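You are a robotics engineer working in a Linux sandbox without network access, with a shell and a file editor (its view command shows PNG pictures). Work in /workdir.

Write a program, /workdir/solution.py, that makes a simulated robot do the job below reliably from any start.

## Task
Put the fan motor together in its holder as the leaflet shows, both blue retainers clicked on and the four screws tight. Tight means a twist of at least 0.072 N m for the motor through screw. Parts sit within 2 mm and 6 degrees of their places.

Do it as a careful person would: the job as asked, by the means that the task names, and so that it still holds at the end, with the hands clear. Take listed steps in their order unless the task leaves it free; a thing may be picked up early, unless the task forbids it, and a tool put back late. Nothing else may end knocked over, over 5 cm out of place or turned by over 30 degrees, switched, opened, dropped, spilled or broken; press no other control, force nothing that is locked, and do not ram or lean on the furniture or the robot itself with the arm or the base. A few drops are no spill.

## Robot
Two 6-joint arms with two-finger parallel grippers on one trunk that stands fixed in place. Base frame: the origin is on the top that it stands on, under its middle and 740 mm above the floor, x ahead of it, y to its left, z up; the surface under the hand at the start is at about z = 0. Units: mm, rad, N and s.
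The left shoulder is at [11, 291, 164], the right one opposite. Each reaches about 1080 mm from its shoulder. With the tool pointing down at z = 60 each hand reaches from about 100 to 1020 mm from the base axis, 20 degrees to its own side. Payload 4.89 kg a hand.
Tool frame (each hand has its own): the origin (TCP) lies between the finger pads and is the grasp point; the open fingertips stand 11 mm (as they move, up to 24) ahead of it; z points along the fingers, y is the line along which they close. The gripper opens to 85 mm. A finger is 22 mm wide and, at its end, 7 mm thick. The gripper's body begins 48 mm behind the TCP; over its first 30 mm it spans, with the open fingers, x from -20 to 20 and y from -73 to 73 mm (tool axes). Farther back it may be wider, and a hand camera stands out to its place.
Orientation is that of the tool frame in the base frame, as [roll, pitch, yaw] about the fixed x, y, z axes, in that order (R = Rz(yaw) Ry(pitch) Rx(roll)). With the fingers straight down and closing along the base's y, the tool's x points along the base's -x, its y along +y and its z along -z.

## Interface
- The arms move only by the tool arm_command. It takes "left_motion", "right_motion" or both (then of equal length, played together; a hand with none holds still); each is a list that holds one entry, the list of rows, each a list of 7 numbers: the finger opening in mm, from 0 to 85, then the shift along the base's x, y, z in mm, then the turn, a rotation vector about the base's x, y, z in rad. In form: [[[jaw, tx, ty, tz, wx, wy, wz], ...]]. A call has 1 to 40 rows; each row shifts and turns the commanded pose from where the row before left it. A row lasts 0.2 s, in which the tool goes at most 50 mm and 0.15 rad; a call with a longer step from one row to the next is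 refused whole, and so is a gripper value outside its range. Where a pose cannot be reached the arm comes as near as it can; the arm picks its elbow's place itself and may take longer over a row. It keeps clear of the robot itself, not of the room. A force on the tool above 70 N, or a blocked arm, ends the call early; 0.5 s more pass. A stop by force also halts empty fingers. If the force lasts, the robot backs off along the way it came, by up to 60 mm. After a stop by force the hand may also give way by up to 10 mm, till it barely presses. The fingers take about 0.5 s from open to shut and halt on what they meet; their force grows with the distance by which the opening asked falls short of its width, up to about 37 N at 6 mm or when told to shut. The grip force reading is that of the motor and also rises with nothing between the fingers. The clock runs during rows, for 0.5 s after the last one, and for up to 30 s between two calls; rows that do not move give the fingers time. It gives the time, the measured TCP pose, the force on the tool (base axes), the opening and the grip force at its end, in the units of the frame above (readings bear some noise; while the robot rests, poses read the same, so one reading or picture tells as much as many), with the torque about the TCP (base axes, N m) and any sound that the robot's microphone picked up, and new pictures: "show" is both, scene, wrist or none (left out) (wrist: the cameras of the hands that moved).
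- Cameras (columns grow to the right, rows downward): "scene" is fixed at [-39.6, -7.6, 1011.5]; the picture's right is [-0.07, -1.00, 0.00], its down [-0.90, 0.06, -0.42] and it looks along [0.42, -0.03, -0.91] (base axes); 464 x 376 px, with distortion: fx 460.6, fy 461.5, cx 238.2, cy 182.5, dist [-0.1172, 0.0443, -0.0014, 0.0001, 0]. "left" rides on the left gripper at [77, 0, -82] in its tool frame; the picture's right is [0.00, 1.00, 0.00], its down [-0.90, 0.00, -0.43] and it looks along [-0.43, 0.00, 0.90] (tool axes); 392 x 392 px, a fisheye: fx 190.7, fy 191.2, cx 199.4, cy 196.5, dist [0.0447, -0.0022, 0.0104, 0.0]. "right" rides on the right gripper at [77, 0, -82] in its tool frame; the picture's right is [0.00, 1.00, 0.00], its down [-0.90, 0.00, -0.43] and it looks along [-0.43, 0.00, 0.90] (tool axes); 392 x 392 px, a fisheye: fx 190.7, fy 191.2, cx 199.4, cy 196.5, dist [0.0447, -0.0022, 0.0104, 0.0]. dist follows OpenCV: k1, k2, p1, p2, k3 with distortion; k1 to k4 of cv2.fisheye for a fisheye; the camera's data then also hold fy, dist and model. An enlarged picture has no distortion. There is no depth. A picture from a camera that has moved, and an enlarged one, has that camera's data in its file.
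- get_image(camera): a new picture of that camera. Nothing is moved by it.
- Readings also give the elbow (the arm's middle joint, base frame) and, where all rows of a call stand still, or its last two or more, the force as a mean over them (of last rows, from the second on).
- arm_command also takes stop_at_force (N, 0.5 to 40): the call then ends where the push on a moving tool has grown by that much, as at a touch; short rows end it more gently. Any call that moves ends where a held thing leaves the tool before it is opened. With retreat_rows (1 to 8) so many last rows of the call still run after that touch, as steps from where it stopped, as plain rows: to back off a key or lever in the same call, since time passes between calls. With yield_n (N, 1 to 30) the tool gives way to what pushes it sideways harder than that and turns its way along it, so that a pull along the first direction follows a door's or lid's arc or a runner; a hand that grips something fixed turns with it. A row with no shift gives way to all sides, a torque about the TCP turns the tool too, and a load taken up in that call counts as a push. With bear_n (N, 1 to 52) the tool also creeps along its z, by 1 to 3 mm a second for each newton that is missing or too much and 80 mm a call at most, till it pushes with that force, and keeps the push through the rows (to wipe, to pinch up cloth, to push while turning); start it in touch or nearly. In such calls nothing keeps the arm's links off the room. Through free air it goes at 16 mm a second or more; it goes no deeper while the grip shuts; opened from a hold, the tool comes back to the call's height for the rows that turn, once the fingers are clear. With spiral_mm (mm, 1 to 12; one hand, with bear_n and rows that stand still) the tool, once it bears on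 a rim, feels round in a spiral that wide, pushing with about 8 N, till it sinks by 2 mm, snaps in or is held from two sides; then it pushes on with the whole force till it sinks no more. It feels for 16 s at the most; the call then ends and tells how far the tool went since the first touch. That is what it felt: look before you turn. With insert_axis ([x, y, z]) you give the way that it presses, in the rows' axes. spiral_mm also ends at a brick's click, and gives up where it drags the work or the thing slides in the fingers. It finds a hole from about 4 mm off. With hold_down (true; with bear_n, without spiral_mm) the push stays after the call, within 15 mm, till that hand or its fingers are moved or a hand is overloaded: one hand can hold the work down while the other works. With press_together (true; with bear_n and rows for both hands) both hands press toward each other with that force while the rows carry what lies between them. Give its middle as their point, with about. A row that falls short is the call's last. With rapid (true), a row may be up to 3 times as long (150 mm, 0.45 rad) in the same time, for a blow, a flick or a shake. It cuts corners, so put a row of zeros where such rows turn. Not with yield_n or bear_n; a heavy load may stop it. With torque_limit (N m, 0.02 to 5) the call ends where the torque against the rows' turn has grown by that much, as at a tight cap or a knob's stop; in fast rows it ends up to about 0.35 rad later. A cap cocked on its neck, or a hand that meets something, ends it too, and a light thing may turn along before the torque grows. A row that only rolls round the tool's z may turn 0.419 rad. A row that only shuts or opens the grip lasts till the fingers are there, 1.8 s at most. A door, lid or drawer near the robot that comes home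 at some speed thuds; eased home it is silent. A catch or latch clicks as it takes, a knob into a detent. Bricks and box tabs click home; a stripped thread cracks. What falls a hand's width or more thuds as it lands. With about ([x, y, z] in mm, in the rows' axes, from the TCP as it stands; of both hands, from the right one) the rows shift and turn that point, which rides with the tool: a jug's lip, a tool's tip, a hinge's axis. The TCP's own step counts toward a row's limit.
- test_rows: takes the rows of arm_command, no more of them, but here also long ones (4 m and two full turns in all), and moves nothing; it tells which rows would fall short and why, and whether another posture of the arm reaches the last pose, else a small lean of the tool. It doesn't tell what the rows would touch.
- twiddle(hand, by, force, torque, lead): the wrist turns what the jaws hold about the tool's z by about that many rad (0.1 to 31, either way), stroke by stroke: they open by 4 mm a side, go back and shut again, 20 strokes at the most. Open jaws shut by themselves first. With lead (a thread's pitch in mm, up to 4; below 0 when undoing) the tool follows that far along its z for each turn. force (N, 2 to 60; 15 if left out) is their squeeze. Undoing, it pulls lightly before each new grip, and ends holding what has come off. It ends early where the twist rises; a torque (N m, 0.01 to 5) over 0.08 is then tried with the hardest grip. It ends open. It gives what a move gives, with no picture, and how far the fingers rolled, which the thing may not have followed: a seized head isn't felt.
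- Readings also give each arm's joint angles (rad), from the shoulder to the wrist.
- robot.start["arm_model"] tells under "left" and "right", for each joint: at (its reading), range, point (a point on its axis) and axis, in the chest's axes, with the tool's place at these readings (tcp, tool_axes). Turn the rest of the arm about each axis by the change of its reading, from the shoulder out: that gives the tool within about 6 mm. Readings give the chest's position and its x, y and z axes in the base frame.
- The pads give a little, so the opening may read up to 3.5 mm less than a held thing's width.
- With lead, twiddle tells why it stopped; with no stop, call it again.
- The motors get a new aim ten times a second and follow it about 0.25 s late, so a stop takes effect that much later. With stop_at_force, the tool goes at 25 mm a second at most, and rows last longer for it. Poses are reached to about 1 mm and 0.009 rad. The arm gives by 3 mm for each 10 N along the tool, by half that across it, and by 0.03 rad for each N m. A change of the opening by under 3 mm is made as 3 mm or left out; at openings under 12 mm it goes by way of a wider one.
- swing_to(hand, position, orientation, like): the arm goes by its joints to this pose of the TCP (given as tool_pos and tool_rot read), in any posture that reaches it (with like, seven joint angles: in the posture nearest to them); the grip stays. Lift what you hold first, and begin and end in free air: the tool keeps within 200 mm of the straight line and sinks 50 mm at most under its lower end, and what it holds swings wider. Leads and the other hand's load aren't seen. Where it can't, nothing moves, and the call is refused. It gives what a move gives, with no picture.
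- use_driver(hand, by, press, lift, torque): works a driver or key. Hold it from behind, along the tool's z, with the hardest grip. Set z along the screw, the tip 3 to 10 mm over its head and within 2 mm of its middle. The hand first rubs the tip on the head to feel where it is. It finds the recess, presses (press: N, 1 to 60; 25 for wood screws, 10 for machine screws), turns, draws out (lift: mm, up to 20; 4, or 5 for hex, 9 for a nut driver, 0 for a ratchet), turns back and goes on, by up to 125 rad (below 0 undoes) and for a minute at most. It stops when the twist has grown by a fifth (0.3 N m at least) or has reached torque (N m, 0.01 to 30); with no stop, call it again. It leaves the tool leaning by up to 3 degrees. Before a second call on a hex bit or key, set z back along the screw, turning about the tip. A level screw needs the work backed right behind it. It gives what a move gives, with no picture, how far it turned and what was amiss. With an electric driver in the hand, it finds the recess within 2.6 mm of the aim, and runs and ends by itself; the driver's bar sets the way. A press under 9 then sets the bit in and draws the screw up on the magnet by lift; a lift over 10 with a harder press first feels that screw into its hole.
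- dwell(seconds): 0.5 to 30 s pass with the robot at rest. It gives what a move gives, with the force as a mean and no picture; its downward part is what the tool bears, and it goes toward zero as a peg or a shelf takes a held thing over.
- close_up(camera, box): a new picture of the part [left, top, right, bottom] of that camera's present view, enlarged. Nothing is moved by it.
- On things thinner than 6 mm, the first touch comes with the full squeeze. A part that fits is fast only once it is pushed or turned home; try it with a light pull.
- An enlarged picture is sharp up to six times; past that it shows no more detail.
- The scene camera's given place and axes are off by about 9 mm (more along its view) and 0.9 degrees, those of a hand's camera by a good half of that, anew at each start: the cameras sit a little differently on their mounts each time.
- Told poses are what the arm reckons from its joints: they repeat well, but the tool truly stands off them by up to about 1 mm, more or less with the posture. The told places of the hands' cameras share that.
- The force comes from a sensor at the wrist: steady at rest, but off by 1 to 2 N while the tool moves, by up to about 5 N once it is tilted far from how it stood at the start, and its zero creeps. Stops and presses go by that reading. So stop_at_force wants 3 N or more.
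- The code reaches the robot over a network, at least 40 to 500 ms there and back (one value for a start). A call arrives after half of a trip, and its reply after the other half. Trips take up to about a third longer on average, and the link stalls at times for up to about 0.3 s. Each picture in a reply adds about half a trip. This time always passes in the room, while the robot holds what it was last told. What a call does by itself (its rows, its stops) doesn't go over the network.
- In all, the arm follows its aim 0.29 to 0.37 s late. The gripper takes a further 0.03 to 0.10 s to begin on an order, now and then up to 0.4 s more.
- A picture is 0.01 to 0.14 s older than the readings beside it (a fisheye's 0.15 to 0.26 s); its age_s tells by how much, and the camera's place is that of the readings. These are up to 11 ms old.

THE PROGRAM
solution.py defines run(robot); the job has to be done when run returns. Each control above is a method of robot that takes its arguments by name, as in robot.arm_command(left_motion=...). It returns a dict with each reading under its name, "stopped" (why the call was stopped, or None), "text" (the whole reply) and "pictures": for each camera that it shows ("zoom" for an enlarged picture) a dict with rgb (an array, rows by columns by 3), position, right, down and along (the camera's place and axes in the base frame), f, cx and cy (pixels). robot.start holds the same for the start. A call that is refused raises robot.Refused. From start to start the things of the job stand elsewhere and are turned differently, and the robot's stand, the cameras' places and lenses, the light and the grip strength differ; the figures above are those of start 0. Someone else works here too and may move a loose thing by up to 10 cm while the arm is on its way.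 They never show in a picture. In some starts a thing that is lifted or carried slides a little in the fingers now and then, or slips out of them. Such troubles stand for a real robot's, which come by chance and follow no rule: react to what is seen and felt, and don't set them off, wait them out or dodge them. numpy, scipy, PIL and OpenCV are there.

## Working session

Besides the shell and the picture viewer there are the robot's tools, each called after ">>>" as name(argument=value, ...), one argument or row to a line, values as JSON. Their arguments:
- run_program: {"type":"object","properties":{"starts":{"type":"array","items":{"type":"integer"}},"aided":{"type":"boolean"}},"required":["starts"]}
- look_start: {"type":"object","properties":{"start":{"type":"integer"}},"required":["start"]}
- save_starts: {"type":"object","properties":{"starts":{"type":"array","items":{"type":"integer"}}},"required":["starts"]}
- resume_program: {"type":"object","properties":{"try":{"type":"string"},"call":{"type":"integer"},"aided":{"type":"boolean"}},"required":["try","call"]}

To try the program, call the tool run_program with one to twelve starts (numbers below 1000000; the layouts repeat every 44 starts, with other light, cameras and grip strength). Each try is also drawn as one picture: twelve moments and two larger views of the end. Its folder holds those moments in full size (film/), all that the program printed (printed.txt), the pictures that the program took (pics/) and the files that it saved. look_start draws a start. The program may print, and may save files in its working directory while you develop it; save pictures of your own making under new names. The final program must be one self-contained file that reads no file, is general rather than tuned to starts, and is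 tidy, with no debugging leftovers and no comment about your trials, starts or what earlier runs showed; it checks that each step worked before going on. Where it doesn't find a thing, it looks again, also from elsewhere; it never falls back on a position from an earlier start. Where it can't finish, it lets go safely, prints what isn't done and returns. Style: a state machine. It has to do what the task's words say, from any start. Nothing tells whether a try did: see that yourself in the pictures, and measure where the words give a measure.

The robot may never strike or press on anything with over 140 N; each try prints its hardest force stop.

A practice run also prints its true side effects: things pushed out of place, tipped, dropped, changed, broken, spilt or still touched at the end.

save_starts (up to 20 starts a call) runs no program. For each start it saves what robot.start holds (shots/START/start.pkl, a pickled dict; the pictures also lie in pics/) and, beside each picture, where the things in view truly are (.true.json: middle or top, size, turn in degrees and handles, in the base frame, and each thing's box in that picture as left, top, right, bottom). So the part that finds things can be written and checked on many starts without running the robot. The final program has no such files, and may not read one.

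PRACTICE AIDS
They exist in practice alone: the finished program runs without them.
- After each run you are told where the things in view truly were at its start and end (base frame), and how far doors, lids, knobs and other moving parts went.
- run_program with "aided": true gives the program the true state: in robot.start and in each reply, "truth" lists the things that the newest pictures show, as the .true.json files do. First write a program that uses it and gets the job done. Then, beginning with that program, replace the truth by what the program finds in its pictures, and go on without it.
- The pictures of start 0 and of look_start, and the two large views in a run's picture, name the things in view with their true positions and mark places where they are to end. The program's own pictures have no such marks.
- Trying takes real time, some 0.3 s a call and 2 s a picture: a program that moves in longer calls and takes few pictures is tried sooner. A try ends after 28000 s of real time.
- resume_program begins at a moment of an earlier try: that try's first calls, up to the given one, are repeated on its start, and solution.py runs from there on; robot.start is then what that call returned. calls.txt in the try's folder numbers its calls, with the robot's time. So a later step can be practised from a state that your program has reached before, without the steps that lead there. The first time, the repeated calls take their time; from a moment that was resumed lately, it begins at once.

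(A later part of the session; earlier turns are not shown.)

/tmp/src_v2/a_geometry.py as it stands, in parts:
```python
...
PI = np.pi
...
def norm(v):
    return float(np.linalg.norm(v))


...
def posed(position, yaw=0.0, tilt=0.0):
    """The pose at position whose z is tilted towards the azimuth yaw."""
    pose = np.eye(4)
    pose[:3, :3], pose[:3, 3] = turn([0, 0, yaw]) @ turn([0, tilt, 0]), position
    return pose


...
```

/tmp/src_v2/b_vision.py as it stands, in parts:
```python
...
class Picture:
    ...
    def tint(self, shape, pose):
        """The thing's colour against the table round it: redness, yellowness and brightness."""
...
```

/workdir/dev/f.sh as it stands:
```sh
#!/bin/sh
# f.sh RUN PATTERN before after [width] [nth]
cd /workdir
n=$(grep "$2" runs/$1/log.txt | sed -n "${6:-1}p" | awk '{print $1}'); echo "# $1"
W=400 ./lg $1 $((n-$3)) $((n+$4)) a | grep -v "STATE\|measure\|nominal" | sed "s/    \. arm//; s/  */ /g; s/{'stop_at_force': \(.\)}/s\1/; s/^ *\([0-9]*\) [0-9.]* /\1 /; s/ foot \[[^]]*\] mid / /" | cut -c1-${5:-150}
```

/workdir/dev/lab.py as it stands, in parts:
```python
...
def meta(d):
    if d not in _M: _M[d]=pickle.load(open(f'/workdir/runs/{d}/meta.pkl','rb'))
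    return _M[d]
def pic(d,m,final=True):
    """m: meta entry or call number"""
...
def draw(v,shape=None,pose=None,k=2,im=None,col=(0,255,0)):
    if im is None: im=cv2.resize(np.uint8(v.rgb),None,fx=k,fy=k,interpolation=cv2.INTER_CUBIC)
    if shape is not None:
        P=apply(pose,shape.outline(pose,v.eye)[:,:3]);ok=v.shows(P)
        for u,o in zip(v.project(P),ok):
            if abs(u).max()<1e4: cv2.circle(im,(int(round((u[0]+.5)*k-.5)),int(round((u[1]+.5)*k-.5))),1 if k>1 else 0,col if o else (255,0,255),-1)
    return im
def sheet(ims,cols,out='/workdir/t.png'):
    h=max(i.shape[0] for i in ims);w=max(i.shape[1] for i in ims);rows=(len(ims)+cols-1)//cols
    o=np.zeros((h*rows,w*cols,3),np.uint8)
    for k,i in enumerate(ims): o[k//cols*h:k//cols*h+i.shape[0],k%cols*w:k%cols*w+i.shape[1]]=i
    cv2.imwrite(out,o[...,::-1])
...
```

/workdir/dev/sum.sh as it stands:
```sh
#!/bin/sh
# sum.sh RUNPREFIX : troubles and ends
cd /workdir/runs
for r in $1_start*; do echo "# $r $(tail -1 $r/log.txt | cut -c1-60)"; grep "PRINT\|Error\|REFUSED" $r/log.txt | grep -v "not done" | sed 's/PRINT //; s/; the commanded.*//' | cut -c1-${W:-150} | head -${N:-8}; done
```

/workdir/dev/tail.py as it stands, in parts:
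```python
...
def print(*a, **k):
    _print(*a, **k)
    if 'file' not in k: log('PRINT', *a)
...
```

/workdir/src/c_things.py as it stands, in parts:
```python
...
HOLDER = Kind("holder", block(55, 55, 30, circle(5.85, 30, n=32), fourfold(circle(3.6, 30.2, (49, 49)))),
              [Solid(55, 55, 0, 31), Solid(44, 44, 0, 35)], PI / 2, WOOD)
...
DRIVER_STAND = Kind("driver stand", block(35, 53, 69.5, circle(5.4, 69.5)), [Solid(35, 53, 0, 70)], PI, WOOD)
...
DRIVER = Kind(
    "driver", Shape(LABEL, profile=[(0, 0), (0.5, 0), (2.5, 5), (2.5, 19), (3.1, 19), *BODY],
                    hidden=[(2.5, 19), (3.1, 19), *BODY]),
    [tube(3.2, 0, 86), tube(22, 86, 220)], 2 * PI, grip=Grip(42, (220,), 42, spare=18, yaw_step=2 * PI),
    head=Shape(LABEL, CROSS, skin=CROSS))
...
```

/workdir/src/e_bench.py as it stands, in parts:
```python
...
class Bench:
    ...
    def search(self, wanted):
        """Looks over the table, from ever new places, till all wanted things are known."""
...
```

>>> run_program(
  starts=[44,47,50,52,9,57,46,48,56,58],
  aided=true,
)

```text
start 44: the program ran to its end; ended at 1991 s after 1183 calls; force stops 0; side effects: none; picture: runs/027_start44/film.png
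truly, at the start (base frame, mm): rear end shield middle [160.0, -6.0, 17.0], turned 100.0 degrees; wound stator middle [262.0, 200.0, 21.0], turned 173.0 degrees; front end shield middle [437.0, 93.0, 18.0], turned 31.0 degrees; motor rotor middle [378.0, 213.0, 78.0], turned 143.0 degrees; black spacer sleeve middle [234.0, -220.0, 5.0], turned 45.0 degrees; oil felt ring middle [229.0, -64.0, 5.0], turned -110.0 degrees; bronze bush middle [165.0, -142.0, 6.0], turned -128.0 degrees; red thrust washer middle [183.0, -193.0, 2.0], turned -98.0 degrees; oil felt ring middle [267.0, 92.0, 5.0], turned 158.0 degrees; bronze bush middle [448.0, -21.0, 6.0], turned 33.0 degrees; red thrust washer middle [315.0, -348.0, 2.0], turned -104.0 degrees; blue bearing retainer middle [156.0, -300.0, 5.0], turned 89.0 degrees; blue bearing retainer middle [382.0, -116.0, 5.0], turned -115.0 degrees; motor through screw middle [410.0, -190.0, 30.0], turned -90.0 degrees; motor through screw middle [410.0, -220.0, 30.0], turned -90.0 degrees; motor through screw middle [410.0, -250.0, 30.0], turned -90.0 degrees
truly, at the end (base frame, mm): rear end shield middle [320.0, -25.0, 47.0], turned 90.0 degrees; wound stator middle [320.0, -25.0, 70.0], turned 180.0 degrees; front end shield middle [320.0, -24.0, 93.0], turned 0.0 degrees; motor rotor middle [320.0, -24.0, 86.0], turned 128.0 degrees; black spacer sleeve middle [319.0, -24.0, 86.0], turned 49.0 degrees; oil felt ring middle [320.0, -25.0, 45.0], turned -110.0 degrees; bronze bush middle [320.0, -24.0, 46.0], turned -126.0 degrees; red thrust washer middle [319.0, -24.0, 56.0], turned -79.0 degrees; oil felt ring middle [320.0, -24.0, 111.0], turned 158.0 degrees; bronze bush middle [320.0, -24.0, 112.0], turned 33.0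 degrees; red thrust washer middle [320.0, -24.0, 93.0], turned -103.0 degrees; blue bearing retainer middle [320.0, -24.0, 116.0], turned 59.0 degrees; blue bearing retainer middle [320.0, -25.0, 51.0], turned -115.0 degrees; motor through screw middle [295.0, 0.0, 78.0], turned -6.0 degrees; motor through screw middle [344.0, -49.0, 78.0], turned -166.0 degrees; motor through screw middle [344.0, 0.0, 78.0], turned 21.0 degrees
find: no driver is to be seen
find: no driver is to be seen

start 47: the program ran to its end; ended at 627 s after 256 calls; force stops 0; side effects: none; picture: runs/027_start47/film.png
truly, at the start (base frame, mm): rear end shield middle [122.0, 268.0, 17.0], turned -168.0 degrees; wound stator middle [343.0, 108.0, 21.0], turned 179.0 degrees; front end shield middle [223.0, 311.0, 18.0], turned 90.0 degrees; motor rotor middle [347.0, -60.0, 17.0], turned -27.0 degrees; black spacer sleeve middle [85.0, 93.0, 5.0], turned 12.0 degrees; oil felt ring middle [170.0, -76.0, 5.0], turned 128.0 degrees; bronze bush middle [429.0, -305.0, 6.0], turned -51.0 degrees; red thrust washer middle [153.0, -318.0, 2.0], turned -65.0 degrees; oil felt ring middle [315.0, -171.0, 5.0], turned 147.0 degrees; bronze bush middle [194.0, -437.0, 6.0], turned -106.0 degrees; red thrust washer middle [309.0, -316.0, 2.0], turned -75.0 degrees; blue bearing retainer middle [435.0, -183.0, 5.0], turned -86.0 degrees; blue bearing retainer middle [176.0, -206.0, 5.0], turned 48.0 degrees; motor through screw middle [360.0, -190.0, 30.0], turned -90.0 degrees; motor through screw middle [360.0, -220.0, 30.0], turned -90.0 degrees; motor through screw middle [360.0, -250.0, 30.0], turned -90.0 degrees
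truly, at the end (base frame, mm): rear end shield middle [122.0, 268.0, 17.0], turned -168.0 degrees; wound stator middle [398.0, 76.0, 21.0], turned 179.0 degrees; front end shield middle [241.0, 180.0, 18.0], turned 90.0 degrees; motor rotor middle [347.0, -60.0, 17.0], turned -27.0 degrees; black spacer sleeve middle [85.0, 93.0, 5.0], turned 12.0 degrees; oil felt ring middle [170.0, -76.0, 5.0], turned 128.0 degrees; bronze bush middle [429.0, -305.0, 6.0], turned -51.0 degrees; red thrust washer middle [153.0, -318.0, 2.0], turned -65.0 degrees; oil felt ring middle [315.0, -171.0, 5.0], turned 147.0 degrees; bronze bush middle [194.0, -437.0, 6.0], turned -106.0 degrees; red thrust washer middle [309.0, -316.0, 2.0], turned -75.0 degrees; blue bearing retainer middle [435.0, -183.0, 5.0], turned -86.0 degrees; blue bearing retainer middle [176.0, -206.0, 5.0], turned 48.0 degrees; motor through screw middle [360.0, -190.0, 30.0], turned -90.0 degrees; motor through screw middle [360.0, -220.0, 30.0], turned -90.0 degrees; motor through screw middle [360.0, -250.0, 30.0], turned -90.0 degrees
not done: rear end shield
not done: bush
not done: felt ring
not done: retainer
not done: washer
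not done: stator
not done: rotor
not done: sleeve
not done: washer
not done: front end shield
not done: screw
not done: screw
not done: screw
not done: screw
not done: driver
not done: bush
not done: felt ring
not done: retainer

start 50: the program ran to its end; ended at 2164 s after 1079 calls; force stops 0; side effects: none; picture: runs/027_start50/film.png
truly, at the start (base frame, mm): rear end shield middle [148.0, 35.0, 17.0], turned 82.0 degrees; wound stator middle [429.0, 160.0, 21.0], turned 70.0 degrees; front end shield middle [257.0, 142.0, 18.0], turned -163.0 degrees; motor rotor middle [384.0, -10.0, 17.0], turned 52.0 degrees; black spacer sleeve middle [248.0, -320.0, 5.0], turned -163.0 degrees; oil felt ring middle [325.0, -165.0, 5.0], turned -88.0 degrees; bronze bush middle [447.0, -287.0, 6.0], turned 159.0 degrees; red thrust washer middle [259.0, -406.0, 2.0], turned -102.0 degrees; oil felt ring middle [200.0, -233.0, 5.0], turned -12.0 degrees; bronze bush middle [411.0, -289.0, 6.0], turned -78.0 degrees; red thrust washer middle [197.0, -283.0, 2.0], turned -113.0 degrees; blue bearing retainer middle [169.0, -457.0, 5.0], turned 117.0 degrees; blue bearing retainer middle [276.0, -243.0, 5.0], turned -79.0 degrees; motor through screw middle [360.0, -240.0, 30.0], turned -90.0 degrees; motor through screw middle [360.0, -270.0, 30.0], turned -90.0 degrees; motor through screw middle [360.0, -300.0, 30.0], turned -90.0 degrees
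truly, at the end (base frame, mm): rear end shield middle [270.0, -74.0, 47.0], turned 90.0 degrees; wound stator middle [270.0, -74.0, 70.0], turned 90.0 degrees; front end shield middle [270.0, -74.0, 93.0], turned -180.0 degrees; motor rotor middle [270.0, -74.0, 86.0], turned -134.0 degrees; black spacer sleeve middle [270.0, -74.0, 86.0], turned 149.0 degrees; oil felt ring middle [270.0, -74.0, 45.0], turned -132.0 degrees; bronze bush middle [270.0, -74.0, 112.0], turned 160.0 degrees; red thrust washer middle [270.0, -75.0, 93.0], turned -128.0 degrees; oil felt ring middle [270.0, -74.0, 111.0], turned 23.0 degrees; bronze bush middle [270.0, -74.0, 46.0], turned -77.0 degrees; red thrust washer middle [270.0, -74.0, 56.0], turned -141.0 degrees; blue bearing retainer middle [270.0, -74.0, 116.0], turned -30.0 degrees; blue bearing retainer middle [270.0, -74.0, 51.0], turned -78.0 degrees; motor through screw middle [294.0, -50.0, 78.0], turned -66.0 degrees; motor through screw middle [245.0, -99.0, 78.0], turned -122.0 degrees; motor through screw middle [245.0, -50.0, 78.0], turned 8.0 degrees
pick: the fingers did not close on the washer
pick: the washer is no longer where it was seen
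pick: the retainer is no longer where it was seen
pick: the retainer is no longer where it was seen
pick: the retainer is no longer where it was seen
pick: the retainer is no longer where it was seen

start 52: the program ran to its end; ended at 2591 s after 1308 calls; force stops 13, the hardest at 115 N; side effects: none; picture: runs/027_start52/film.png
truly, at the start (base frame, mm): rear end shield middle [376.0, 124.0, 17.0], turned -37.0 degrees; wound stator middle [252.0, -139.0, 21.0], turned -16.0 degrees; front end shield middle [426.0, 307.0, 18.0], turned -120.0 degrees; motor rotor middle [215.0, 215.0, 17.0], turned 66.0 degrees; black spacer sleeve middle [316.0, -198.0, 5.0], turned 95.0 degrees; oil felt ring middle [304.0, -271.0, 5.0], turned 92.0 degrees; bronze bush middle [353.0, -249.0, 6.0], turned -58.0 degrees; red thrust washer middle [224.0, -220.0, 2.0], turned -124.0 degrees; oil felt ring middle [128.0, -137.0, 5.0], turned -81.0 degrees; bronze bush middle [440.0, 38.0, 6.0], turned -107.0 degrees; red thrust washer middle [351.0, -317.0, 7.0], turned -95.0 degrees; blue bearing retainer middle [299.0, -378.0, 5.0], turned -24.0 degrees; blue bearing retainer middle [433.0, -81.0, 5.0], turned 154.0 degrees; motor through screw middle [410.0, -190.0, 30.0], turned -90.0 degrees; motor through screw middle [410.0, -220.0, 30.0], turned -90.0 degrees; motor through screw middle [410.0, -250.0, 30.0], turned -90.0 degrees
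truly, at the end (base frame, mm): rear end shield middle [320.0, -25.0, 47.0], turned 0.0 degrees; wound stator middle [320.0, -25.0, 70.0], turned -1.0 degrees; front end shield middle [426.0, 307.0, 18.0], turned -120.0 degrees; motor rotor middle [321.0, -25.0, 86.0], turned 37.0 degrees; black spacer sleeve middle [321.0, -25.0, 86.0], turned 90.0 degrees; oil felt ring middle [304.0, -271.0, 5.0], turned 92.0 degrees; bronze bush middle [321.0, -25.0, 46.0], turned -57.0 degrees; red thrust washer middle [321.0, -25.0, 56.0], turned -117.0 degrees; bronze bush middle [440.0, 38.0, 6.0], turned -107.0 degrees; red thrust washer middle [351.0, -317.0, 7.0], turned -95.0 degrees; blue bearing retainer middle [299.0, -378.0, 5.0], turned -24.0 degrees; blue bearing retainer middle [320.0, -25.0, 51.0], turned 124.0 degrees; motor through screw middle [410.0, -190.0, 30.0], turned -90.0 degrees; motor through screw middle [410.0, -220.0, 30.0], turned -90.0 degrees; motor through screw middle [410.0, -250.0, 30.0], turned -90.0 degrees; motor through screw middle [410.0, -280.0, 30.0], turned -90.0 degrees
opped: stopped in row 26 (right hand): the force on the tool passed its limit at 91 N (the readings are from after the stop); the commanded pose is now the measured one
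find: the right hand was stopped: stopped in row 6 (right hand): the force on the tool passed its limit at 86 N (the readings are from after the stop); the commanded pose is now the measured one
find: the right hand was stopped: stopped in row 5 (right hand): the force on the tool passed its limit at 85 N (the readings are from after the stop); the commanded pose is now the measured one
pick: the right hand was stopped: stopped in row 5 (right hand): the force on the tool passed its limit at 80 N (the readings are from after the stop); the commanded pose is now the measured one
pick: the right hand was stopped: stopped in row 23 (right hand): the force on the tool passed its limit at 106 N (the readings are from after the stop); the commanded pose is now the measured one
pick: the right hand was stopped: stopped in row 24 (right hand): the force on the tool passed its limit at 112 N (the readings are from after the stop); the commanded pose is now the measured one
pick: the right hand was stopped: stopped in row 25 (right hand): the force on the tool passed its limit at 96 N (the readings are from after the stop); the commanded pose is now the measured one
find: the right hand was stopped: stopped in row 5 (right hand): the force on the tool passed its limit at 88 N (the readings are from after the stop); the commanded pose is now the measured one
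find: the right hand was stopped: stopped in row 5 (right hand): the force on the tool passed its limit at 108 N (the readings are from after the stop); the commanded pose is now the measured one
find: the right hand was stopped: stopped in row 5 (right hand): the force on the tool passed its limit at 115 N (the readings are from after the stop); the commanded pose is now the measured one
find: the right hand was stopped: stopped in row 5 (right hand): the force on the tool passed its limit at 84 N (the readings are from after the stop); the commanded pose is now the measured one
find: the right hand was stopped: stopped in row 5 (right hand): the force on the tool passed its limit at 83 N (the readings are from after the stop); the commanded pose is now the measured one
not done: washer
not done: front end shield
not done: screw
not done: screw
not done: screw
not done: screw
not done: driver
not done: bush
not done: felt ring
not done: retainer

start 9: the program ran to its end; ended at 2627 s after 2060 calls; force stops 0; side effects: none; picture: runs/027_start9/film.png
truly, at the start (base frame, mm): rear end shield middle [469.0, -98.0, 17.0], turned 127.0 degrees; wound stator middle [473.0, 150.0, 21.0], turned -17.0 degrees; front end shield middle [222.0, 137.0, 18.0], turned -74.0 degrees; motor rotor middle [318.0, 284.0, 17.0], turned 98.0 degrees; black spacer sleeve middle [262.0, -142.0, 5.0], turned -64.0 degrees; oil felt ring middle [117.0, -239.0, 5.0], turned -179.0 degrees; bronze bush middle [405.0, 30.0, 6.0], turned -124.0 degrees; red thrust washer middle [236.0, -353.0, 2.0], turned -70.0 degrees; oil felt ring middle [381.0, 100.0, 5.0], turned 69.0 degrees; bronze bush middle [357.0, -225.0, 6.0], turned 92.0 degrees; red thrust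 washer middle [282.0, -229.0, 2.0], turned -64.0 degrees; blue bearing retainer middle [497.0, -186.0, 5.0], turned -6.0 degrees; motor through screw middle [410.0, -190.0, 30.0], turned -90.0 degrees; motor through screw middle [410.0, -220.0, 30.0], turned -90.0 degrees; motor through screw middle [410.0, -250.0, 30.0], turned -90.0 degrees; motor through screw middle [410.0, -280.0, 30.0], turned -90.0 degrees
truly, at the end (base frame, mm): rear end shield middle [320.0, -25.0, 47.0], turned 90.0 degrees; wound stator middle [321.0, -24.0, 70.0], turned 0.0 degrees; front end shield middle [321.0, -25.0, 94.0], turned -89.0 degrees; motor rotor middle [320.0, -24.0, 86.0], turned 62.0 degrees; black spacer sleeve middle [320.0, -24.0, 86.0], turned -66.0 degrees; oil felt ring middle [117.0, -239.0, 5.0], turned -179.0 degrees; bronze bush middle [321.0, -24.0, 46.0], turned -128.0 degrees; red thrust washer middle [320.0, -24.0, 93.0], turned -102.0 degrees; oil felt ring middle [320.0, -24.0, 45.0], turned 68.0 degrees; bronze bush middle [357.0, -225.0, 6.0], turned 92.0 degrees; red thrust washer middle [321.0, -24.0, 56.0], turned -63.0 degrees; blue bearing retainer middle [320.0, -25.0, 51.0], turned -5.0 degrees; blue bearing retainer middle [161.0, -315.0, 5.0], turned -96.0 degrees; motor through screw middle [296.0, 0.0, 83.0], turned 138.0 degrees; motor through screw middle [345.0, -49.0, 83.0], turned -32.0 degrees; motor through screw middle [345.0, 0.0, 83.0], turned 152.0 degrees
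pick: the right hand was stopped: stopped in row 9 (right hand): the arm was blocked (forearm on something outside); the commanded pose is now the measured one
pick: the fingers met something at the retainer
pick: the right hand was stopped: stopped in row 7 (right hand): the arm was blocked (forearm on something outside); the commanded pose is now the measured one
pick: the fingers met something at the retainer
pick: the right hand was stopped: stopped in row 9 (right hand): the arm was blocked (forearm on something outside); the commanded pose is now the measured one
pick: the right hand was stopped: stopped in row 8 (right hand): the arm was blocked (forearm on something outside); the commanded pose is now the measured one
pick: the fingers met something at the retainer
pick: the fingers met something at the retainer
pick: the right hand was stopped: stopped in row 8 (right hand): the arm was blocked (forearm on something outside); the commanded pose is now the measured one
pick: the right hand was stopped: stopped in row 7 (right hand): the arm was blocked (forearm on something outside); the commanded pose is now the measured one
pick: the rotor is not where the fingers took it
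place: the rotor is not where the fingers took it
put_aside: the rotor slipped out of the left hand
place: the screw is not where the fingers took it
place: the screw is not where the fingers took it
pick: the driver is no longer where it was seen
find: no driver is to be seen
find: no driver is to be seen
find: no driver is to be seen
find: no driver is to be seen
find: no driver is to be seen
find: no driver is to be seen
find: no driver is to be seen
find: no driver is to be seen
find: no driver is to be seen
find: no driver is to be seen
find: no driver is to be seen
find: no driver is to be seen
not done: driver
not done: bush
not done: felt ring
not done: retainer

start 57: the program ran to its end; ended at 1962 s after 845 calls; force stops 0; side effects: none; picture: runs/027_start57/film.png
truly, at the start (base frame, mm): rear end shield middle [337.0, 70.0, 17.0], turned 160.0 degrees; wound stator middle [171.0, 330.0, 21.0], turned 165.0 degrees; front end shield middle [422.0, 266.0, 18.0], turned 20.0 degrees; motor rotor middle [374.0, -35.0, 17.0], turned -58.0 degrees; oil felt ring middle [264.0, -161.0, 5.0], turned 129.0 degrees; bronze bush middle [238.0, -117.0, 6.0], turned -69.0 degrees; oil felt ring middle [237.0, 175.0, 5.0], turned 171.0 degrees; bronze bush middle [221.0, -160.0, 6.0], turned 47.0 degrees; red thrust washer middle [226.0, -232.0, 2.0], turned -92.0 degrees; blue bearing retainer middle [242.0, 57.0, 5.0], turned -56.0 degrees; blue bearing retainer middle [397.0, -59.0, 5.0], turned 78.0 degrees; motor through screw middle [310.0, -190.0, 30.0], turned -90.0 degrees; motor through screw middle [310.0, -220.0, 30.0], turned -90.0 degrees; motor through screw middle [310.0, -250.0, 30.0], turned -90.0 degrees; motor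 through screw middle [310.0, -280.0, 30.0], turned -90.0 degrees; leaflet middle [534.0, -25.0, 133.0], turned -90.0 degrees
truly, at the end (base frame, mm): rear end shield middle [220.0, -25.0, 47.0], turned 180.0 degrees; wound stator middle [220.0, -25.0, 70.0], turned 180.0 degrees; front end shield middle [220.0, -25.0, 93.0], turned -1.0 degrees; motor rotor middle [219.0, -25.0, 86.0], turned -166.0 degrees; oil felt ring middle [220.0, -25.0, 111.0], turned 148.0 degrees; bronze bush middle [219.0, -25.0, 112.0], turned -68.0 degrees; oil felt ring middle [220.0, -25.0, 45.0], turned 174.0 degrees; bronze bush middle [219.0, -25.0, 46.0], turned 51.0 degrees; red thrust washer middle [219.0, -25.0, 56.0], turned -88.0 degrees; blue bearing retainer middle [220.0, -25.0, 51.0], turned -56.0 degrees; blue bearing retainer middle [220.0, -25.0, 116.0], turned 78.0 degrees; motor through screw middle [195.0, -49.0, 78.0], turned -137.0 degrees; motor through screw middle [195.0, 0.0, 78.0], turned -14.0 degrees; motor through screw middle [244.0, 0.0, 78.0], turned -13.0 degrees; motor through screw middle [244.0, -49.0, 78.0], turned -172.0 degrees; electric cross screwdriver middle [322.0, -385.0, 159.0], turned -90.0 degrees
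truly, parts that move: way bar (green end pushed in: it drives in; red: o slides from -5 (shut) to 5 (open) mm: 5 at the start, 5 to 5 on the way, 5 at the end
pick: the fingers met something at the rotor
pick: the fingers met something at the rotor

start 46: the program ran to its end; ended at 1746 s after 830 calls; force stops 0; side effects: none; picture: runs/027_start46/film.png
truly, at the start (base frame, mm): rear end shield middle [321.0, 284.0, 17.0], turned 6.0 degrees; wound stator middle [371.0, 106.0, 21.0], turned -25.0 degrees; front end shield middle [168.0, 215.0, 18.0], turned 22.0 degrees; motor rotor middle [164.0, 67.0, 17.0], turned 146.0 degrees; black spacer sleeve middle [430.0, 21.0, 5.0], turned -120.0 degrees; oil felt ring middle [303.0, -439.0, 5.0], turned 153.0 degrees; bronze bush middle [511.0, 42.0, 6.0], turned -6.0 degrees; red thrust washer middle [348.0, -252.0, 2.0], turned -116.0 degrees; oil felt ring middle [485.0, 114.0, 5.0], turned -44.0 degrees; bronze bush middle [421.0, -95.0, 6.0], turned 99.0 degrees; red thrust washer middle [300.0, -245.0, 2.0], turned -79.0 degrees; blue bearing retainer middle [501.0, -142.0, 5.0], turned -173.0 degrees; blue bearing retainer middle [182.0, -345.0, 5.0], turned -103.0 degrees; motor through screw middle [410.0, -190.0, 30.0], turned -90.0 degrees; motor through screw middle [410.0, -220.0, 30.0], turned -90.0 degrees; motor through screw middle [410.0, -250.0, 30.0], turned -90.0 degrees
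truly, at the end (base frame, mm): rear end shield middle [320.0, -25.0, 47.0], turned 0.0 degrees; wound stator middle [320.0, -25.0, 70.0], turned 0.0 degrees; front end shield middle [320.0, -25.0, 93.0], turned 1.0 degrees; motor rotor middle [320.0, -25.0, 86.0], turned 135.0 degrees; black spacer sleeve middle [320.0, -24.0, 86.0], turned -106.0 degrees; oil felt ring middle [320.0, -24.0, 111.0], turned 168.0 degrees; bronze bush middle [320.0, -24.0, 112.0], turned -5.0 degrees; red thrust washer middle [320.0, -25.0, 56.0], turned -116.0 degrees; oil felt ring middle [320.0, -25.0, 45.0], turned -43.0 degrees; bronze bush middle [320.0, -25.0, 46.0], turned 100.0 degrees; red thrust washer middle [320.0, -24.0, 93.0], turned -80.0 degrees; blue bearing retainer middle [320.0, -25.0, 51.0], turned 157.0 degrees; blue bearing retainer middle [320.0, -25.0, 116.0], turned -43.0 degrees; motor through screw middle [344.0, 0.0, 78.0], turned -88.0 degrees; motor through screw middle [295.0, -49.0, 78.0], turned -119.0 degrees; motor through screw middle [295.0, 0.0, 78.0], turned -11.0 degrees
pick: the fingers did not close on the bush
pick: the bush is no longer where it was seen

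start 48: the program ran to its end; ended at 1644 s after 809 calls; force stops 0; side effects: none; picture: runs/027_start48/film.png
truly, at the start (base frame, mm): rear end shield middle [305.0, 152.0, 17.0], turned 30.0 degrees; wound stator middle [377.0, 345.0, 21.0], turned 138.0 degrees; front end shield middle [137.0, 250.0, 18.0], turned 16.0 degrees; motor rotor middle [483.0, 46.0, 17.0], turned -149.0 degrees; black spacer sleeve middle [226.0, -135.0, 5.0], turned -81.0 degrees; oil felt ring middle [220.0, -309.0, 5.0], turned 112.0 degrees; bronze bush middle [452.0, -39.0, 6.0], turned -19.0 degrees; red thrust washer middle [276.0, -246.0, 2.0], turned -94.0 degrees; oil felt ring middle [273.0, -143.0, 5.0], turned 54.0 degrees; bronze bush middle [268.0, -312.0, 6.0], turned 38.0 degrees; red thrust washer middle [273.0, -187.0, 2.0], turned -93.0 degrees; blue bearing retainer middle [478.0, -210.0, 5.0], turned -79.0 degrees; blue bearing retainer middle [393.0, -28.0, 5.0], turned 118.0 degrees; motor through screw middle [410.0, -140.0, 30.0], turned -90.0 degrees; motor through screw middle [410.0, -170.0, 30.0], turned -90.0 degrees; motor through screw middle [410.0, -200.0, 30.0], turned -90.0 degrees
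truly, at the end (base frame, mm): rear end shield middle [320.0, 25.0, 47.0], turned 0.0 degrees; wound stator middle [321.0, 25.0, 70.0], turned 180.0 degrees; front end shield middle [321.0, 25.0, 93.0], turned 0.0 degrees; motor rotor middle [320.0, 25.0, 86.0], turned 88.0 degrees; black spacer sleeve middle [320.0, 25.0, 86.0], turned -87.0 degrees; oil felt ring middle [321.0, 25.0, 111.0], turned 126.0 degrees; bronze bush middle [320.0, 25.0, 46.0], turned -22.0 degrees; red thrust washer middle [320.0, 25.0, 93.0], turned -95.0 degrees; oil felt ring middle [320.0, 25.0, 45.0], turned 56.0 degrees; bronze bush middle [320.0, 25.0, 112.0], turned 37.0 degrees; red thrust washer middle [320.0, 25.0, 56.0], turned -93.0 degrees; blue bearing retainer middle [321.0, 25.0, 116.0], turned -109.0 degrees; blue bearing retainer middle [320.0, 25.0, 51.0], turned 133.0 degrees; motor through screw middle [296.0, 0.0, 78.0], turned -117.0 degrees; motor through screw middle [296.0, 49.0, 78.0], turned -7.0 degrees; motor through screw middle [345.0, 0.0, 78.0], turned -166.0 degrees
pick: the stator is no longer where it was seen

start 56: the program ran to its end; ended at 779 s after 316 calls; force stops 0; side effects: none; picture: runs/027_start56/film.png
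truly, at the start (base frame, mm): rear end shield middle [442.0, 62.0, 17.0], turned -169.0 degrees; wound stator middle [183.0, 59.0, 21.0], turned -21.0 degrees; front end shield middle [536.0, 292.0, 18.0], turned -34.0 degrees; motor rotor middle [321.0, 76.0, 17.0], turned -97.0 degrees; black spacer sleeve middle [358.0, 133.0, 5.0], turned 8.0 degrees; oil felt ring middle [430.0, -115.0, 5.0], turned -74.0 degrees; bronze bush middle [261.0, -258.0, 6.0], turned -100.0 degrees; red thrust washer middle [166.0, -258.0, 2.0], turned -122.0 degrees; oil felt ring middle [292.0, -158.0, 5.0], turned 43.0 degrees; bronze bush middle [461.0, -25.0, 6.0], turned 24.0 degrees; red thrust washer middle [301.0, -245.0, 2.0], turned -87.0 degrees; blue bearing retainer middle [218.0, -299.0, 5.0], turned -67.0 degrees; blue bearing retainer middle [519.0, -298.0, 5.0], turned 127.0 degrees; motor through screw middle [410.0, -190.0, 30.0], turned -90.0 degrees; motor through screw middle [410.0, -220.0, 30.0], turned -90.0 degrees; motor through screw middle [410.0, -250.0, 30.0], turned -90.0 degrees
truly, at the end (base frame, mm): rear end shield middle [442.0, 62.0, 17.0], turned -169.0 degrees; wound stator middle [183.0, 59.0, 21.0], turned -21.0 degrees; front end shield middle [536.0, 292.0, 18.0], turned -34.0 degrees; motor rotor middle [321.0, 76.0, 17.0], turned -97.0 degrees; black spacer sleeve middle [358.0, 133.0, 5.0], turned 8.0 degrees; oil felt ring middle [430.0, -115.0, 5.0], turned -74.0 degrees; bronze bush middle [261.0, -258.0, 6.0], turned -100.0 degrees; red thrust washer middle [166.0, -258.0, 2.0], turned -122.0 degrees; oil felt ring middle [292.0, -158.0, 5.0], turned 43.0 degrees; bronze bush middle [461.0, -25.0, 6.0], turned 24.0 degrees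; red thrust washer middle [301.0, -245.0, 2.0], turned -87.0 degrees; blue bearing retainer middle [218.0, -299.0, 5.0], turned -67.0 degrees; blue bearing retainer middle [519.0, -298.0, 5.0], turned 127.0 degrees; motor through screw middle [410.0, -190.0, 30.0], turned -90.0 degrees; motor through screw middle [410.0, -220.0, 30.0], turned -90.0 degrees; motor through screw middle [410.0, -250.0, 30.0], turned -90.0 degrees
survey: the right camera does not see the holder
survey: the right camera does not see the holder
survey: the right camera does not see the holder
survey: the right camera does not see the holder
survey: the right camera does not see the holder
survey: the right camera does not see the holder
survey: the right camera does not see the holder
survey: the right camera does not see the holder
survey: the right camera does not see the holder
survey: the right camera does not see the holder
survey: the right camera does not see the holder
survey: the right camera does not see the holder
survey: the right camera does not see the holder
not done: rear end shield
not done: bush
not done: felt ring
not done: retainer
not done: washer
not done: stator
not done: rotor
not done: sleeve
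not done: washer
not done: front end shield
not done: screw
not done: screw
not done: screw
not done: screw
not done: driver
not done: bush
not done: felt ring
not done: retainer

start 58: the program ran to its end; ended at 1786 s after 743 calls; force stops 0; side effects: none; picture: runs/027_start58/film.png
truly, at the start (base frame, mm): rear end shield middle [238.0, -53.0, 17.0], turned 21.0 degrees; wound stator middle [431.0, 205.0, 21.0], turned 84.0 degrees; front end shield middle [113.0, 121.0, 18.0], turned -10.0 degrees; motor rotor middle [482.0, 296.0, 17.0], turned 104.0 degrees; black spacer sleeve middle [473.0, 30.0, 5.0], turned -50.0 degrees; oil felt ring middle [250.0, 186.0, 5.0], turned -123.0 degrees; bronze bush middle [464.0, -185.0, 6.0], turned 77.0 degrees; red thrust washer middle [348.0, -139.0, 2.0], turned -95.0 degrees; oil felt ring middle [491.0, -54.0, 5.0], turned -175.0 degrees; bronze bush middle [306.0, 270.0, 6.0], turned 111.0 degrees; red thrust washer middle [297.0, -249.0, 2.0], turned -96.0 degrees; blue bearing retainer middle [385.0, -21.0, 5.0], turned 31.0 degrees; blue bearing retainer middle [263.0, -293.0, 5.0], turned -175.0 degrees; motor through screw middle [410.0, -90.0, 30.0], turned -90.0 degrees; motor through screw middle [410.0, -120.0, 30.0], turned -90.0 degrees; motor through screw middle [410.0, -150.0, 30.0], turned -90.0 degrees
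truly, at the end (base frame, mm): rear end shield middle [320.0, 75.0, 47.0], turned 0.0 degrees; wound stator middle [320.0, 75.0, 70.0], turned 90.0 degrees; front end shield middle [320.0, 75.0, 93.0], turned 0.0 degrees; motor rotor middle [320.0, 75.0, 86.0], turned 124.0 degrees; black spacer sleeve middle [320.0, 75.0, 86.0], turned -60.0 degrees; oil felt ring middle [319.0, 74.0, 45.0], turned -122.0 degrees; bronze bush middle [320.0, 75.0, 112.0], turned 52.0 degrees; red thrust washer middle [320.0, 75.0, 56.0], turned -81.0 degrees; oil felt ring middle [320.0, 74.0, 111.0], turned -180.0 degrees; bronze bush middle [320.0, 75.0, 46.0], turned 112.0 degrees; red thrust washer middle [320.0, 75.0, 93.0], turned -93.0 degrees; blue bearing retainer middle [320.0, 75.0, 51.0], turned 61.0 degrees; blue bearing retainer middle [320.0, 75.0, 116.0], turned -176.0 degrees; motor through screw middle [295.0, 100.0, 78.0], turned -10.0 degrees; motor through screw middle [344.0, 50.0, 78.0], turned -168.0 degrees; motor through screw middle [295.0, 51.0, 78.0], turned -135.0 degrees
```

```bash
cd /workdir; W=170 ./lg 027_start47 85 150 | sed "s/  */ /g; s/ foot \[[^]]*\] mid / /" | grep -v "measure\|STATE PICK" | cut -c1-150 | head -30; echo; W=170 ./lg 027_start56 0 70 | sed "s/  */ /g" | head -12
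```

```text
 92 165.2 calibrated left [1.87 0.43 0.2 ] [ 0.25 3.19 11.72] bias [0.7 1.15 0. ] holder [269.99 -25.14] -0.04589829862699462
 103 190.8 calibrated right [-3.93 -1.05 7.81] [6.4 1.45 2.57] bias [0.23 0.12 0. ] holder [269.7 -25.1] -0.03790731185623457
 103 190.8 == STATE FIND 0 rear end shield cpu 30
 105 198.7 grasp right [222.4 309.17 50.29] [-179.77 0. ] held [ 0. 0. 50.29] 
 106 198.7 examined front end shield [222.16 310.39 17.5 ] yaw -0.1 tilt 0.0 sc 0.80 | TRUE [223.0, 311.0, 18.0] yaw 90.0 tilt 0 z [0.0,
 108 202.1 grasp right [222.16 310.39 50.29] [179.85 0. ] held [ 0. 0. 50.29] 
 114 210.2 load right in tool [-0.55 0.33 50.83] front end shield [222.18 310.1 50.97] yaw -0.2 tilt 0.3 sc 0.77 | TRUE [223.0, 310.0,
 114 210.2 == STATE PUT_ASIDE 0 rear end shield cpu 34
 121 225.8 == STATE NUDGE 0 rear end shield cpu 38
 134 266.9 locate rear end shield ['0.74 t0 a0 [122. 268. 17.]', '0.71 t0 a0 [122. 268. 17.]']
 134 266.9 seek rear end shield [159.73 266.5 17. ] -> rear end shield [121.78 268.19 17. ] yaw 12.2 tilt 0.0 sc 0.74 | TRUE [122.0,
 134 266.9 == STATE FIND 0 rear end shield cpu 43
 134 266.9 == STATE NUDGE 0 rear end shield cpu 44
 146 302.4 locate rear end shield ['0.73 t0 a0 [122. 268. 17.]', '0.68 t0 a0 [122. 268. 17.]']
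 146 302.4 seek rear end shield [159.78 268.19 17. ] -> rear end shield [122.04 268.17 17. ] yaw 12.0 tilt 0.0 sc 0.73 | TRUE [122.0,
 146 302.4 == STATE FIND 0 rear end shield cpu 49
 146 302.4 == STATE NUDGE 0 rear end shield cpu 50

 0 0.0 == STATE SURVEY 0 rear end shield cpu 0
 28 32.6 found holder foot [327.52 -21.81 0. ] mid [327.52 -21.81 17.5 ] yaw 0.0 tilt 0.0 sc 0.43
 39 63.1 calibrated left [ 0.43 -1.94 -6.59] [-5.92 0.7 2.35] bias [ 1.25 -0.29 0. ] holder [321.05 -25.18] 0.03336893251344837
 50 90.7 PRINT survey: the right camera does not see the holder
 50 90.7 == STATE RECOVER 0 rear end shield cpu 2
 50 90.7 == STATE SURVEY 0 rear end shield cpu 2
 61 120.2 calibrated left [ 0.11 -2.22 -6.4 ] [-6.63 1.37 3.11] bias [ 1.42 -0.24 0. ] holder [320.92 -25.28] 0.009779342324273306
```

```bash
cd /workdir && N=4 W=110 dev/sum.sh 027 | grep -A4 "start52\|start44"; dev/f.sh 027_start52 "passed its limit" 12 1 170
```

```text
# 027_start44 1183 1990.5 END done 18 cpu 178
 815 1306.5 find: no driver is to be seen
 947 1449.4 find: no driver is to be seen
# 027_start46  830 1745.5 END done 18 cpu 154
 624 1355.9 pick: the fingers did not close on the bush
--
# 027_start52 1308 2591.1 END done 8 cpu 295
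 549 1102.3 place: the stator does not go into its place
 666 1291.2 place: the stator does not go into its place
 783 1489.6 place: the stator does not go into its place
 905 1685.4 place: the stator does not go into its place
# 027_start52
1241 r 20 [321.3 -24.9 208.9] [90. 0.] F [-0.3 0.7 0. ] w 22.3 g 0.1 
1242 sighted sleeve [321.22 -25.24 86.72] yaw 0.0 tilt 0.1 sc 0.58 miss [0.38 0.15 0.72] | TRUE [321.0, -25.0, 86.0] yaw 90.0 tilt 0 z [81.0, 91.0] d=[ 0.22 -0.24 0.72]
1244 r 8 [320.8 -25.4 209.7] [90. 0.] F [ 0. 0.1 -0.8] w 22.3 g 0.0 
1247 r 20 [320.9 -25.2 208.8] [-180. 0.] F [-0.6 0.5 0.7] w 22.3 g 0.1 
1248 sighted rotor [321.3 -25.86 86.85] yaw -0.0 tilt 0.1 sc 0.68 miss [ 0.46 -0.47 0.85] | TRUE [321.0, -25.0, 86.0] yaw 37.0 tilt 0 z [8.0, 164.0] d=[ 0.3 -0.86 0.85]
1250 r 40 [ 358.4 -321.5 206.8] [-45. -46.] F [1.3 1.8 7.9] w 22.3 g 0.0 
1251 r 8 [ 368. -332.9 194.1] [-50. -39.] F [ 0.3 -1. 5.6] w 22.3 g 0.0 the force on the tool passed its limit at 89 N (the readings are from after the stop) 
```

```bash
cd /workdir && dev/f.sh 027_start47 "STATE NUDGE" 0 6 140; W=150 ./lg 027_start52 0 110 | grep "found\|seek" | sed "s/  */ /g; s/ foot \[[^]]*\] mid / /; s/ tilt 0.0//" | grep -i "driver\|stand\|batten\|block\|holder\|washer" | cut -c1-130; echo; W=150 ./lg 027_start44 0 1000 | grep "found\|seek" | sed "s/  */ /g; s/ foot \[[^]]*\] mid / /; s/ tilt 0.0//" | grep -i "driver" | cut -c1-130;  echo; W=250 ./lg 027_start9 0 1100 | grep "found\|seek\|measure" | sed "s/  */ /g; s/ foot \[[^]]*\] mid / /; s/ tilt 0.0//" | grep -i "driver" | cut -c1-130
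```

```text
# 027_start47
121 r 4 [240.5 180.3 83.4] [-180. 0.] F [-0.1 -0.3 -0.6] w 38.1 g 0.0 
123 r 39 [ 449.9 -259.8 559.1] [0. 0.] F [ 0. -0.2 -0.1] w 0.0 g 30.4 
125 l 36 [ 70.4 257.3 114.2] [90. 45.] F [ 0.3 1.3 -5.1] w 0.0 g 31.1 
126 l 20 s5 [ 70.6 257.2 54.3] [90. 45.] F [-0.1 0.8 -4.7] w 0.0 g 31.3 
127 l 13 s8 [108.3 257.7 53.9] [90. 45.] F [-0.4 1.3 -4.4] w 0.0 g 31.0 
 28 32.6 found holder [315.32 -28.5 17.5 ] yaw -0.0 sc 0.81
 63 124.1 seek driver stand [ 545.65 -177.67 35. ] -> driver stand [ 538.29 -173.7 45.55] yaw 0.1 
 63 124.1 found driver stand [ 538.29 -173.7 45.55] yaw 0.1 sc 0.51
 63 124.1 found screw block [ 410.44 -235.68 16. ] yaw -0.1 sc 0.97
 63 124.1 found rotor stand [406.18 219.9 20. ] yaw 0.0 sc 0.98
 63 124.1 found batten [ 305.44 -310.67 4.5 ] yaw -0.0 sc 0.91
 97 207.1 found washer [ 224.58 -221.18 2. ] yaw 0.0 sc 0.87
 103 217.9 seek washer [ 352.48 -319.83 2. ] -> washer [ 351.49 -317.81 7.08] yaw -44.8 tilt 48.6 sc 0.65 |
 103 217.9 found washer [ 351.49 -317.81 7.08] yaw -44.8 tilt 48.6 sc 0.65

 63 99.4 seek driver stand [ 541.52 -201.32 35. ] -> None 
 69 106.7 seek driver stand [ 419.2 -384.99 35. ] -> None 
 75 112.4 seek driver stand [ 540.97 -190.31 35. ] -> None 
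 163 258.2 seek driver stand [316.06 -11.39 35. ] -> None 
 169 264.9 seek driver stand [316.09 -32.53 35. ] -> None 
 211 314.1 seek driver stand [335.33 -50.52 35. ] -> None 
 217 320.3 seek driver stand [304.54 -22.18 35. ] -> None 
 719 1206.7 seek driver stand [ 419.64 -384.86 35. ] -> None 
 725 1212.7 seek driver stand [ 540.96 -189.83 35. ] -> None 
 731 1219.1 seek driver stand [ 541.63 -201.05 35. ] -> None 
 809 1299.8 seek driver stand [ 400.77 -250.87 35. ] -> None 
 815 1306.5 seek driver stand [326.55 -50.31 35. ] -> None 
 849 1341.4 seek driver stand [ 419.78 -385.25 35. ] -> None 
 855 1347.5 seek driver stand [ 541.4 -201.53 35. ] -> None 
 861 1353.9 seek driver stand [ 543.78 -170.06 35. ] -> None 
 939 1434.8 seek driver stand [326.87 -50.57 35. ] -> None 
 947 1449.4 seek driver stand [-25.79 105.55 35. ] -> None 
 979 1478.6 seek driver stand [ 419.64 -385.22 35. ] -> driver stand [ 419.92 -384.94 35. ] yaw 0.1 
 979 1478.6 found driver stand [ 419.92 -384.94 35. ] yaw 0.1 sc 0.45

 63 94.8 seek driver stand [ 420.02 -385.18 35. ] -> None 
 69 101.8 seek driver stand [318.19 -18.48 35. ] -> None 
 75 109.1 seek driver stand [ 549.49 -173.93 35. ] -> None 
 139 201.2 seek driver stand [317.18 -32. 35. ] -> None 
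 181 247.0 seek driver stand [333.98 -49.87 35. ] -> None 
 187 254.5 seek driver stand [ 398.45 -238.89 35. ] -> None 
 561 991.6 seek driver stand [ 420.04 -385.13 35. ] -> driver stand [ 420.37 -385.29 35. ] yaw 0.1 sc 0.49 
 561 991.6 found driver stand [ 420.37 -385.29 35. ] yaw 0.1 sc 0.49
 858 1553.9 measure driver 0.21 tint [0.66 0.65 0.03]
```

```bash
cd /workdir && cat > /tmp/v.py <<'EOF'
exec(open('/workdir/dev/lab.py').read())
ims=[]
def add(d,n,k=None,pose=None):
    p=pic(d,n,final=False); im=draw(p,k,pose,k=1); ims.append(cv2.resize(im,(390,390)))
S=posed([420,-385,0])
ms=[m['n'] for m in meta('027_start44') if 63<m['n']<=69]
for n in ms: add('027_start44',n,DRIVER_STAND.shape,S)
ms=[m for m in meta('027_start44') if m['n']<40 and m['who']!='calibrate' and norm(m['point'][:2]-S[:2,3])<130]
add('027_start44',ms[0]['n'],DRIVER_STAND.shape,S)
add('027_start9',858,DRIVER.head,S@posed([0,0,6],-PI/2))
ms=[m['n'] for m in meta('027_start56') if 39<m['n']<=50]
for n in ms[:2]: add('027_start56',n,HOLDER.shape,posed([321,-25,0]))
for n in ms:
    p=pic('027_start56',n,final=False)
    for sc,pose in search(p,HOLDER.shape,[posed([321,-25,0])],32,1.8): print(n,sc,pose[:2,3],p.tint(HOLDER.shape,pose))
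sheet(ims,3)
EOF
OMP_NUM_THREADS=1 python3 /tmp/v.py
```

```text
44 0.3872669041156769 [321. -25.] [ 0.33  0.42 -0.07]
47 0.23530395328998566 [346.2   2. ] [ 0.07  0.07 -0.14]
50 0.3227032423019409 [319.2 -23.2] [0.33 0.41 0.1 ]
```

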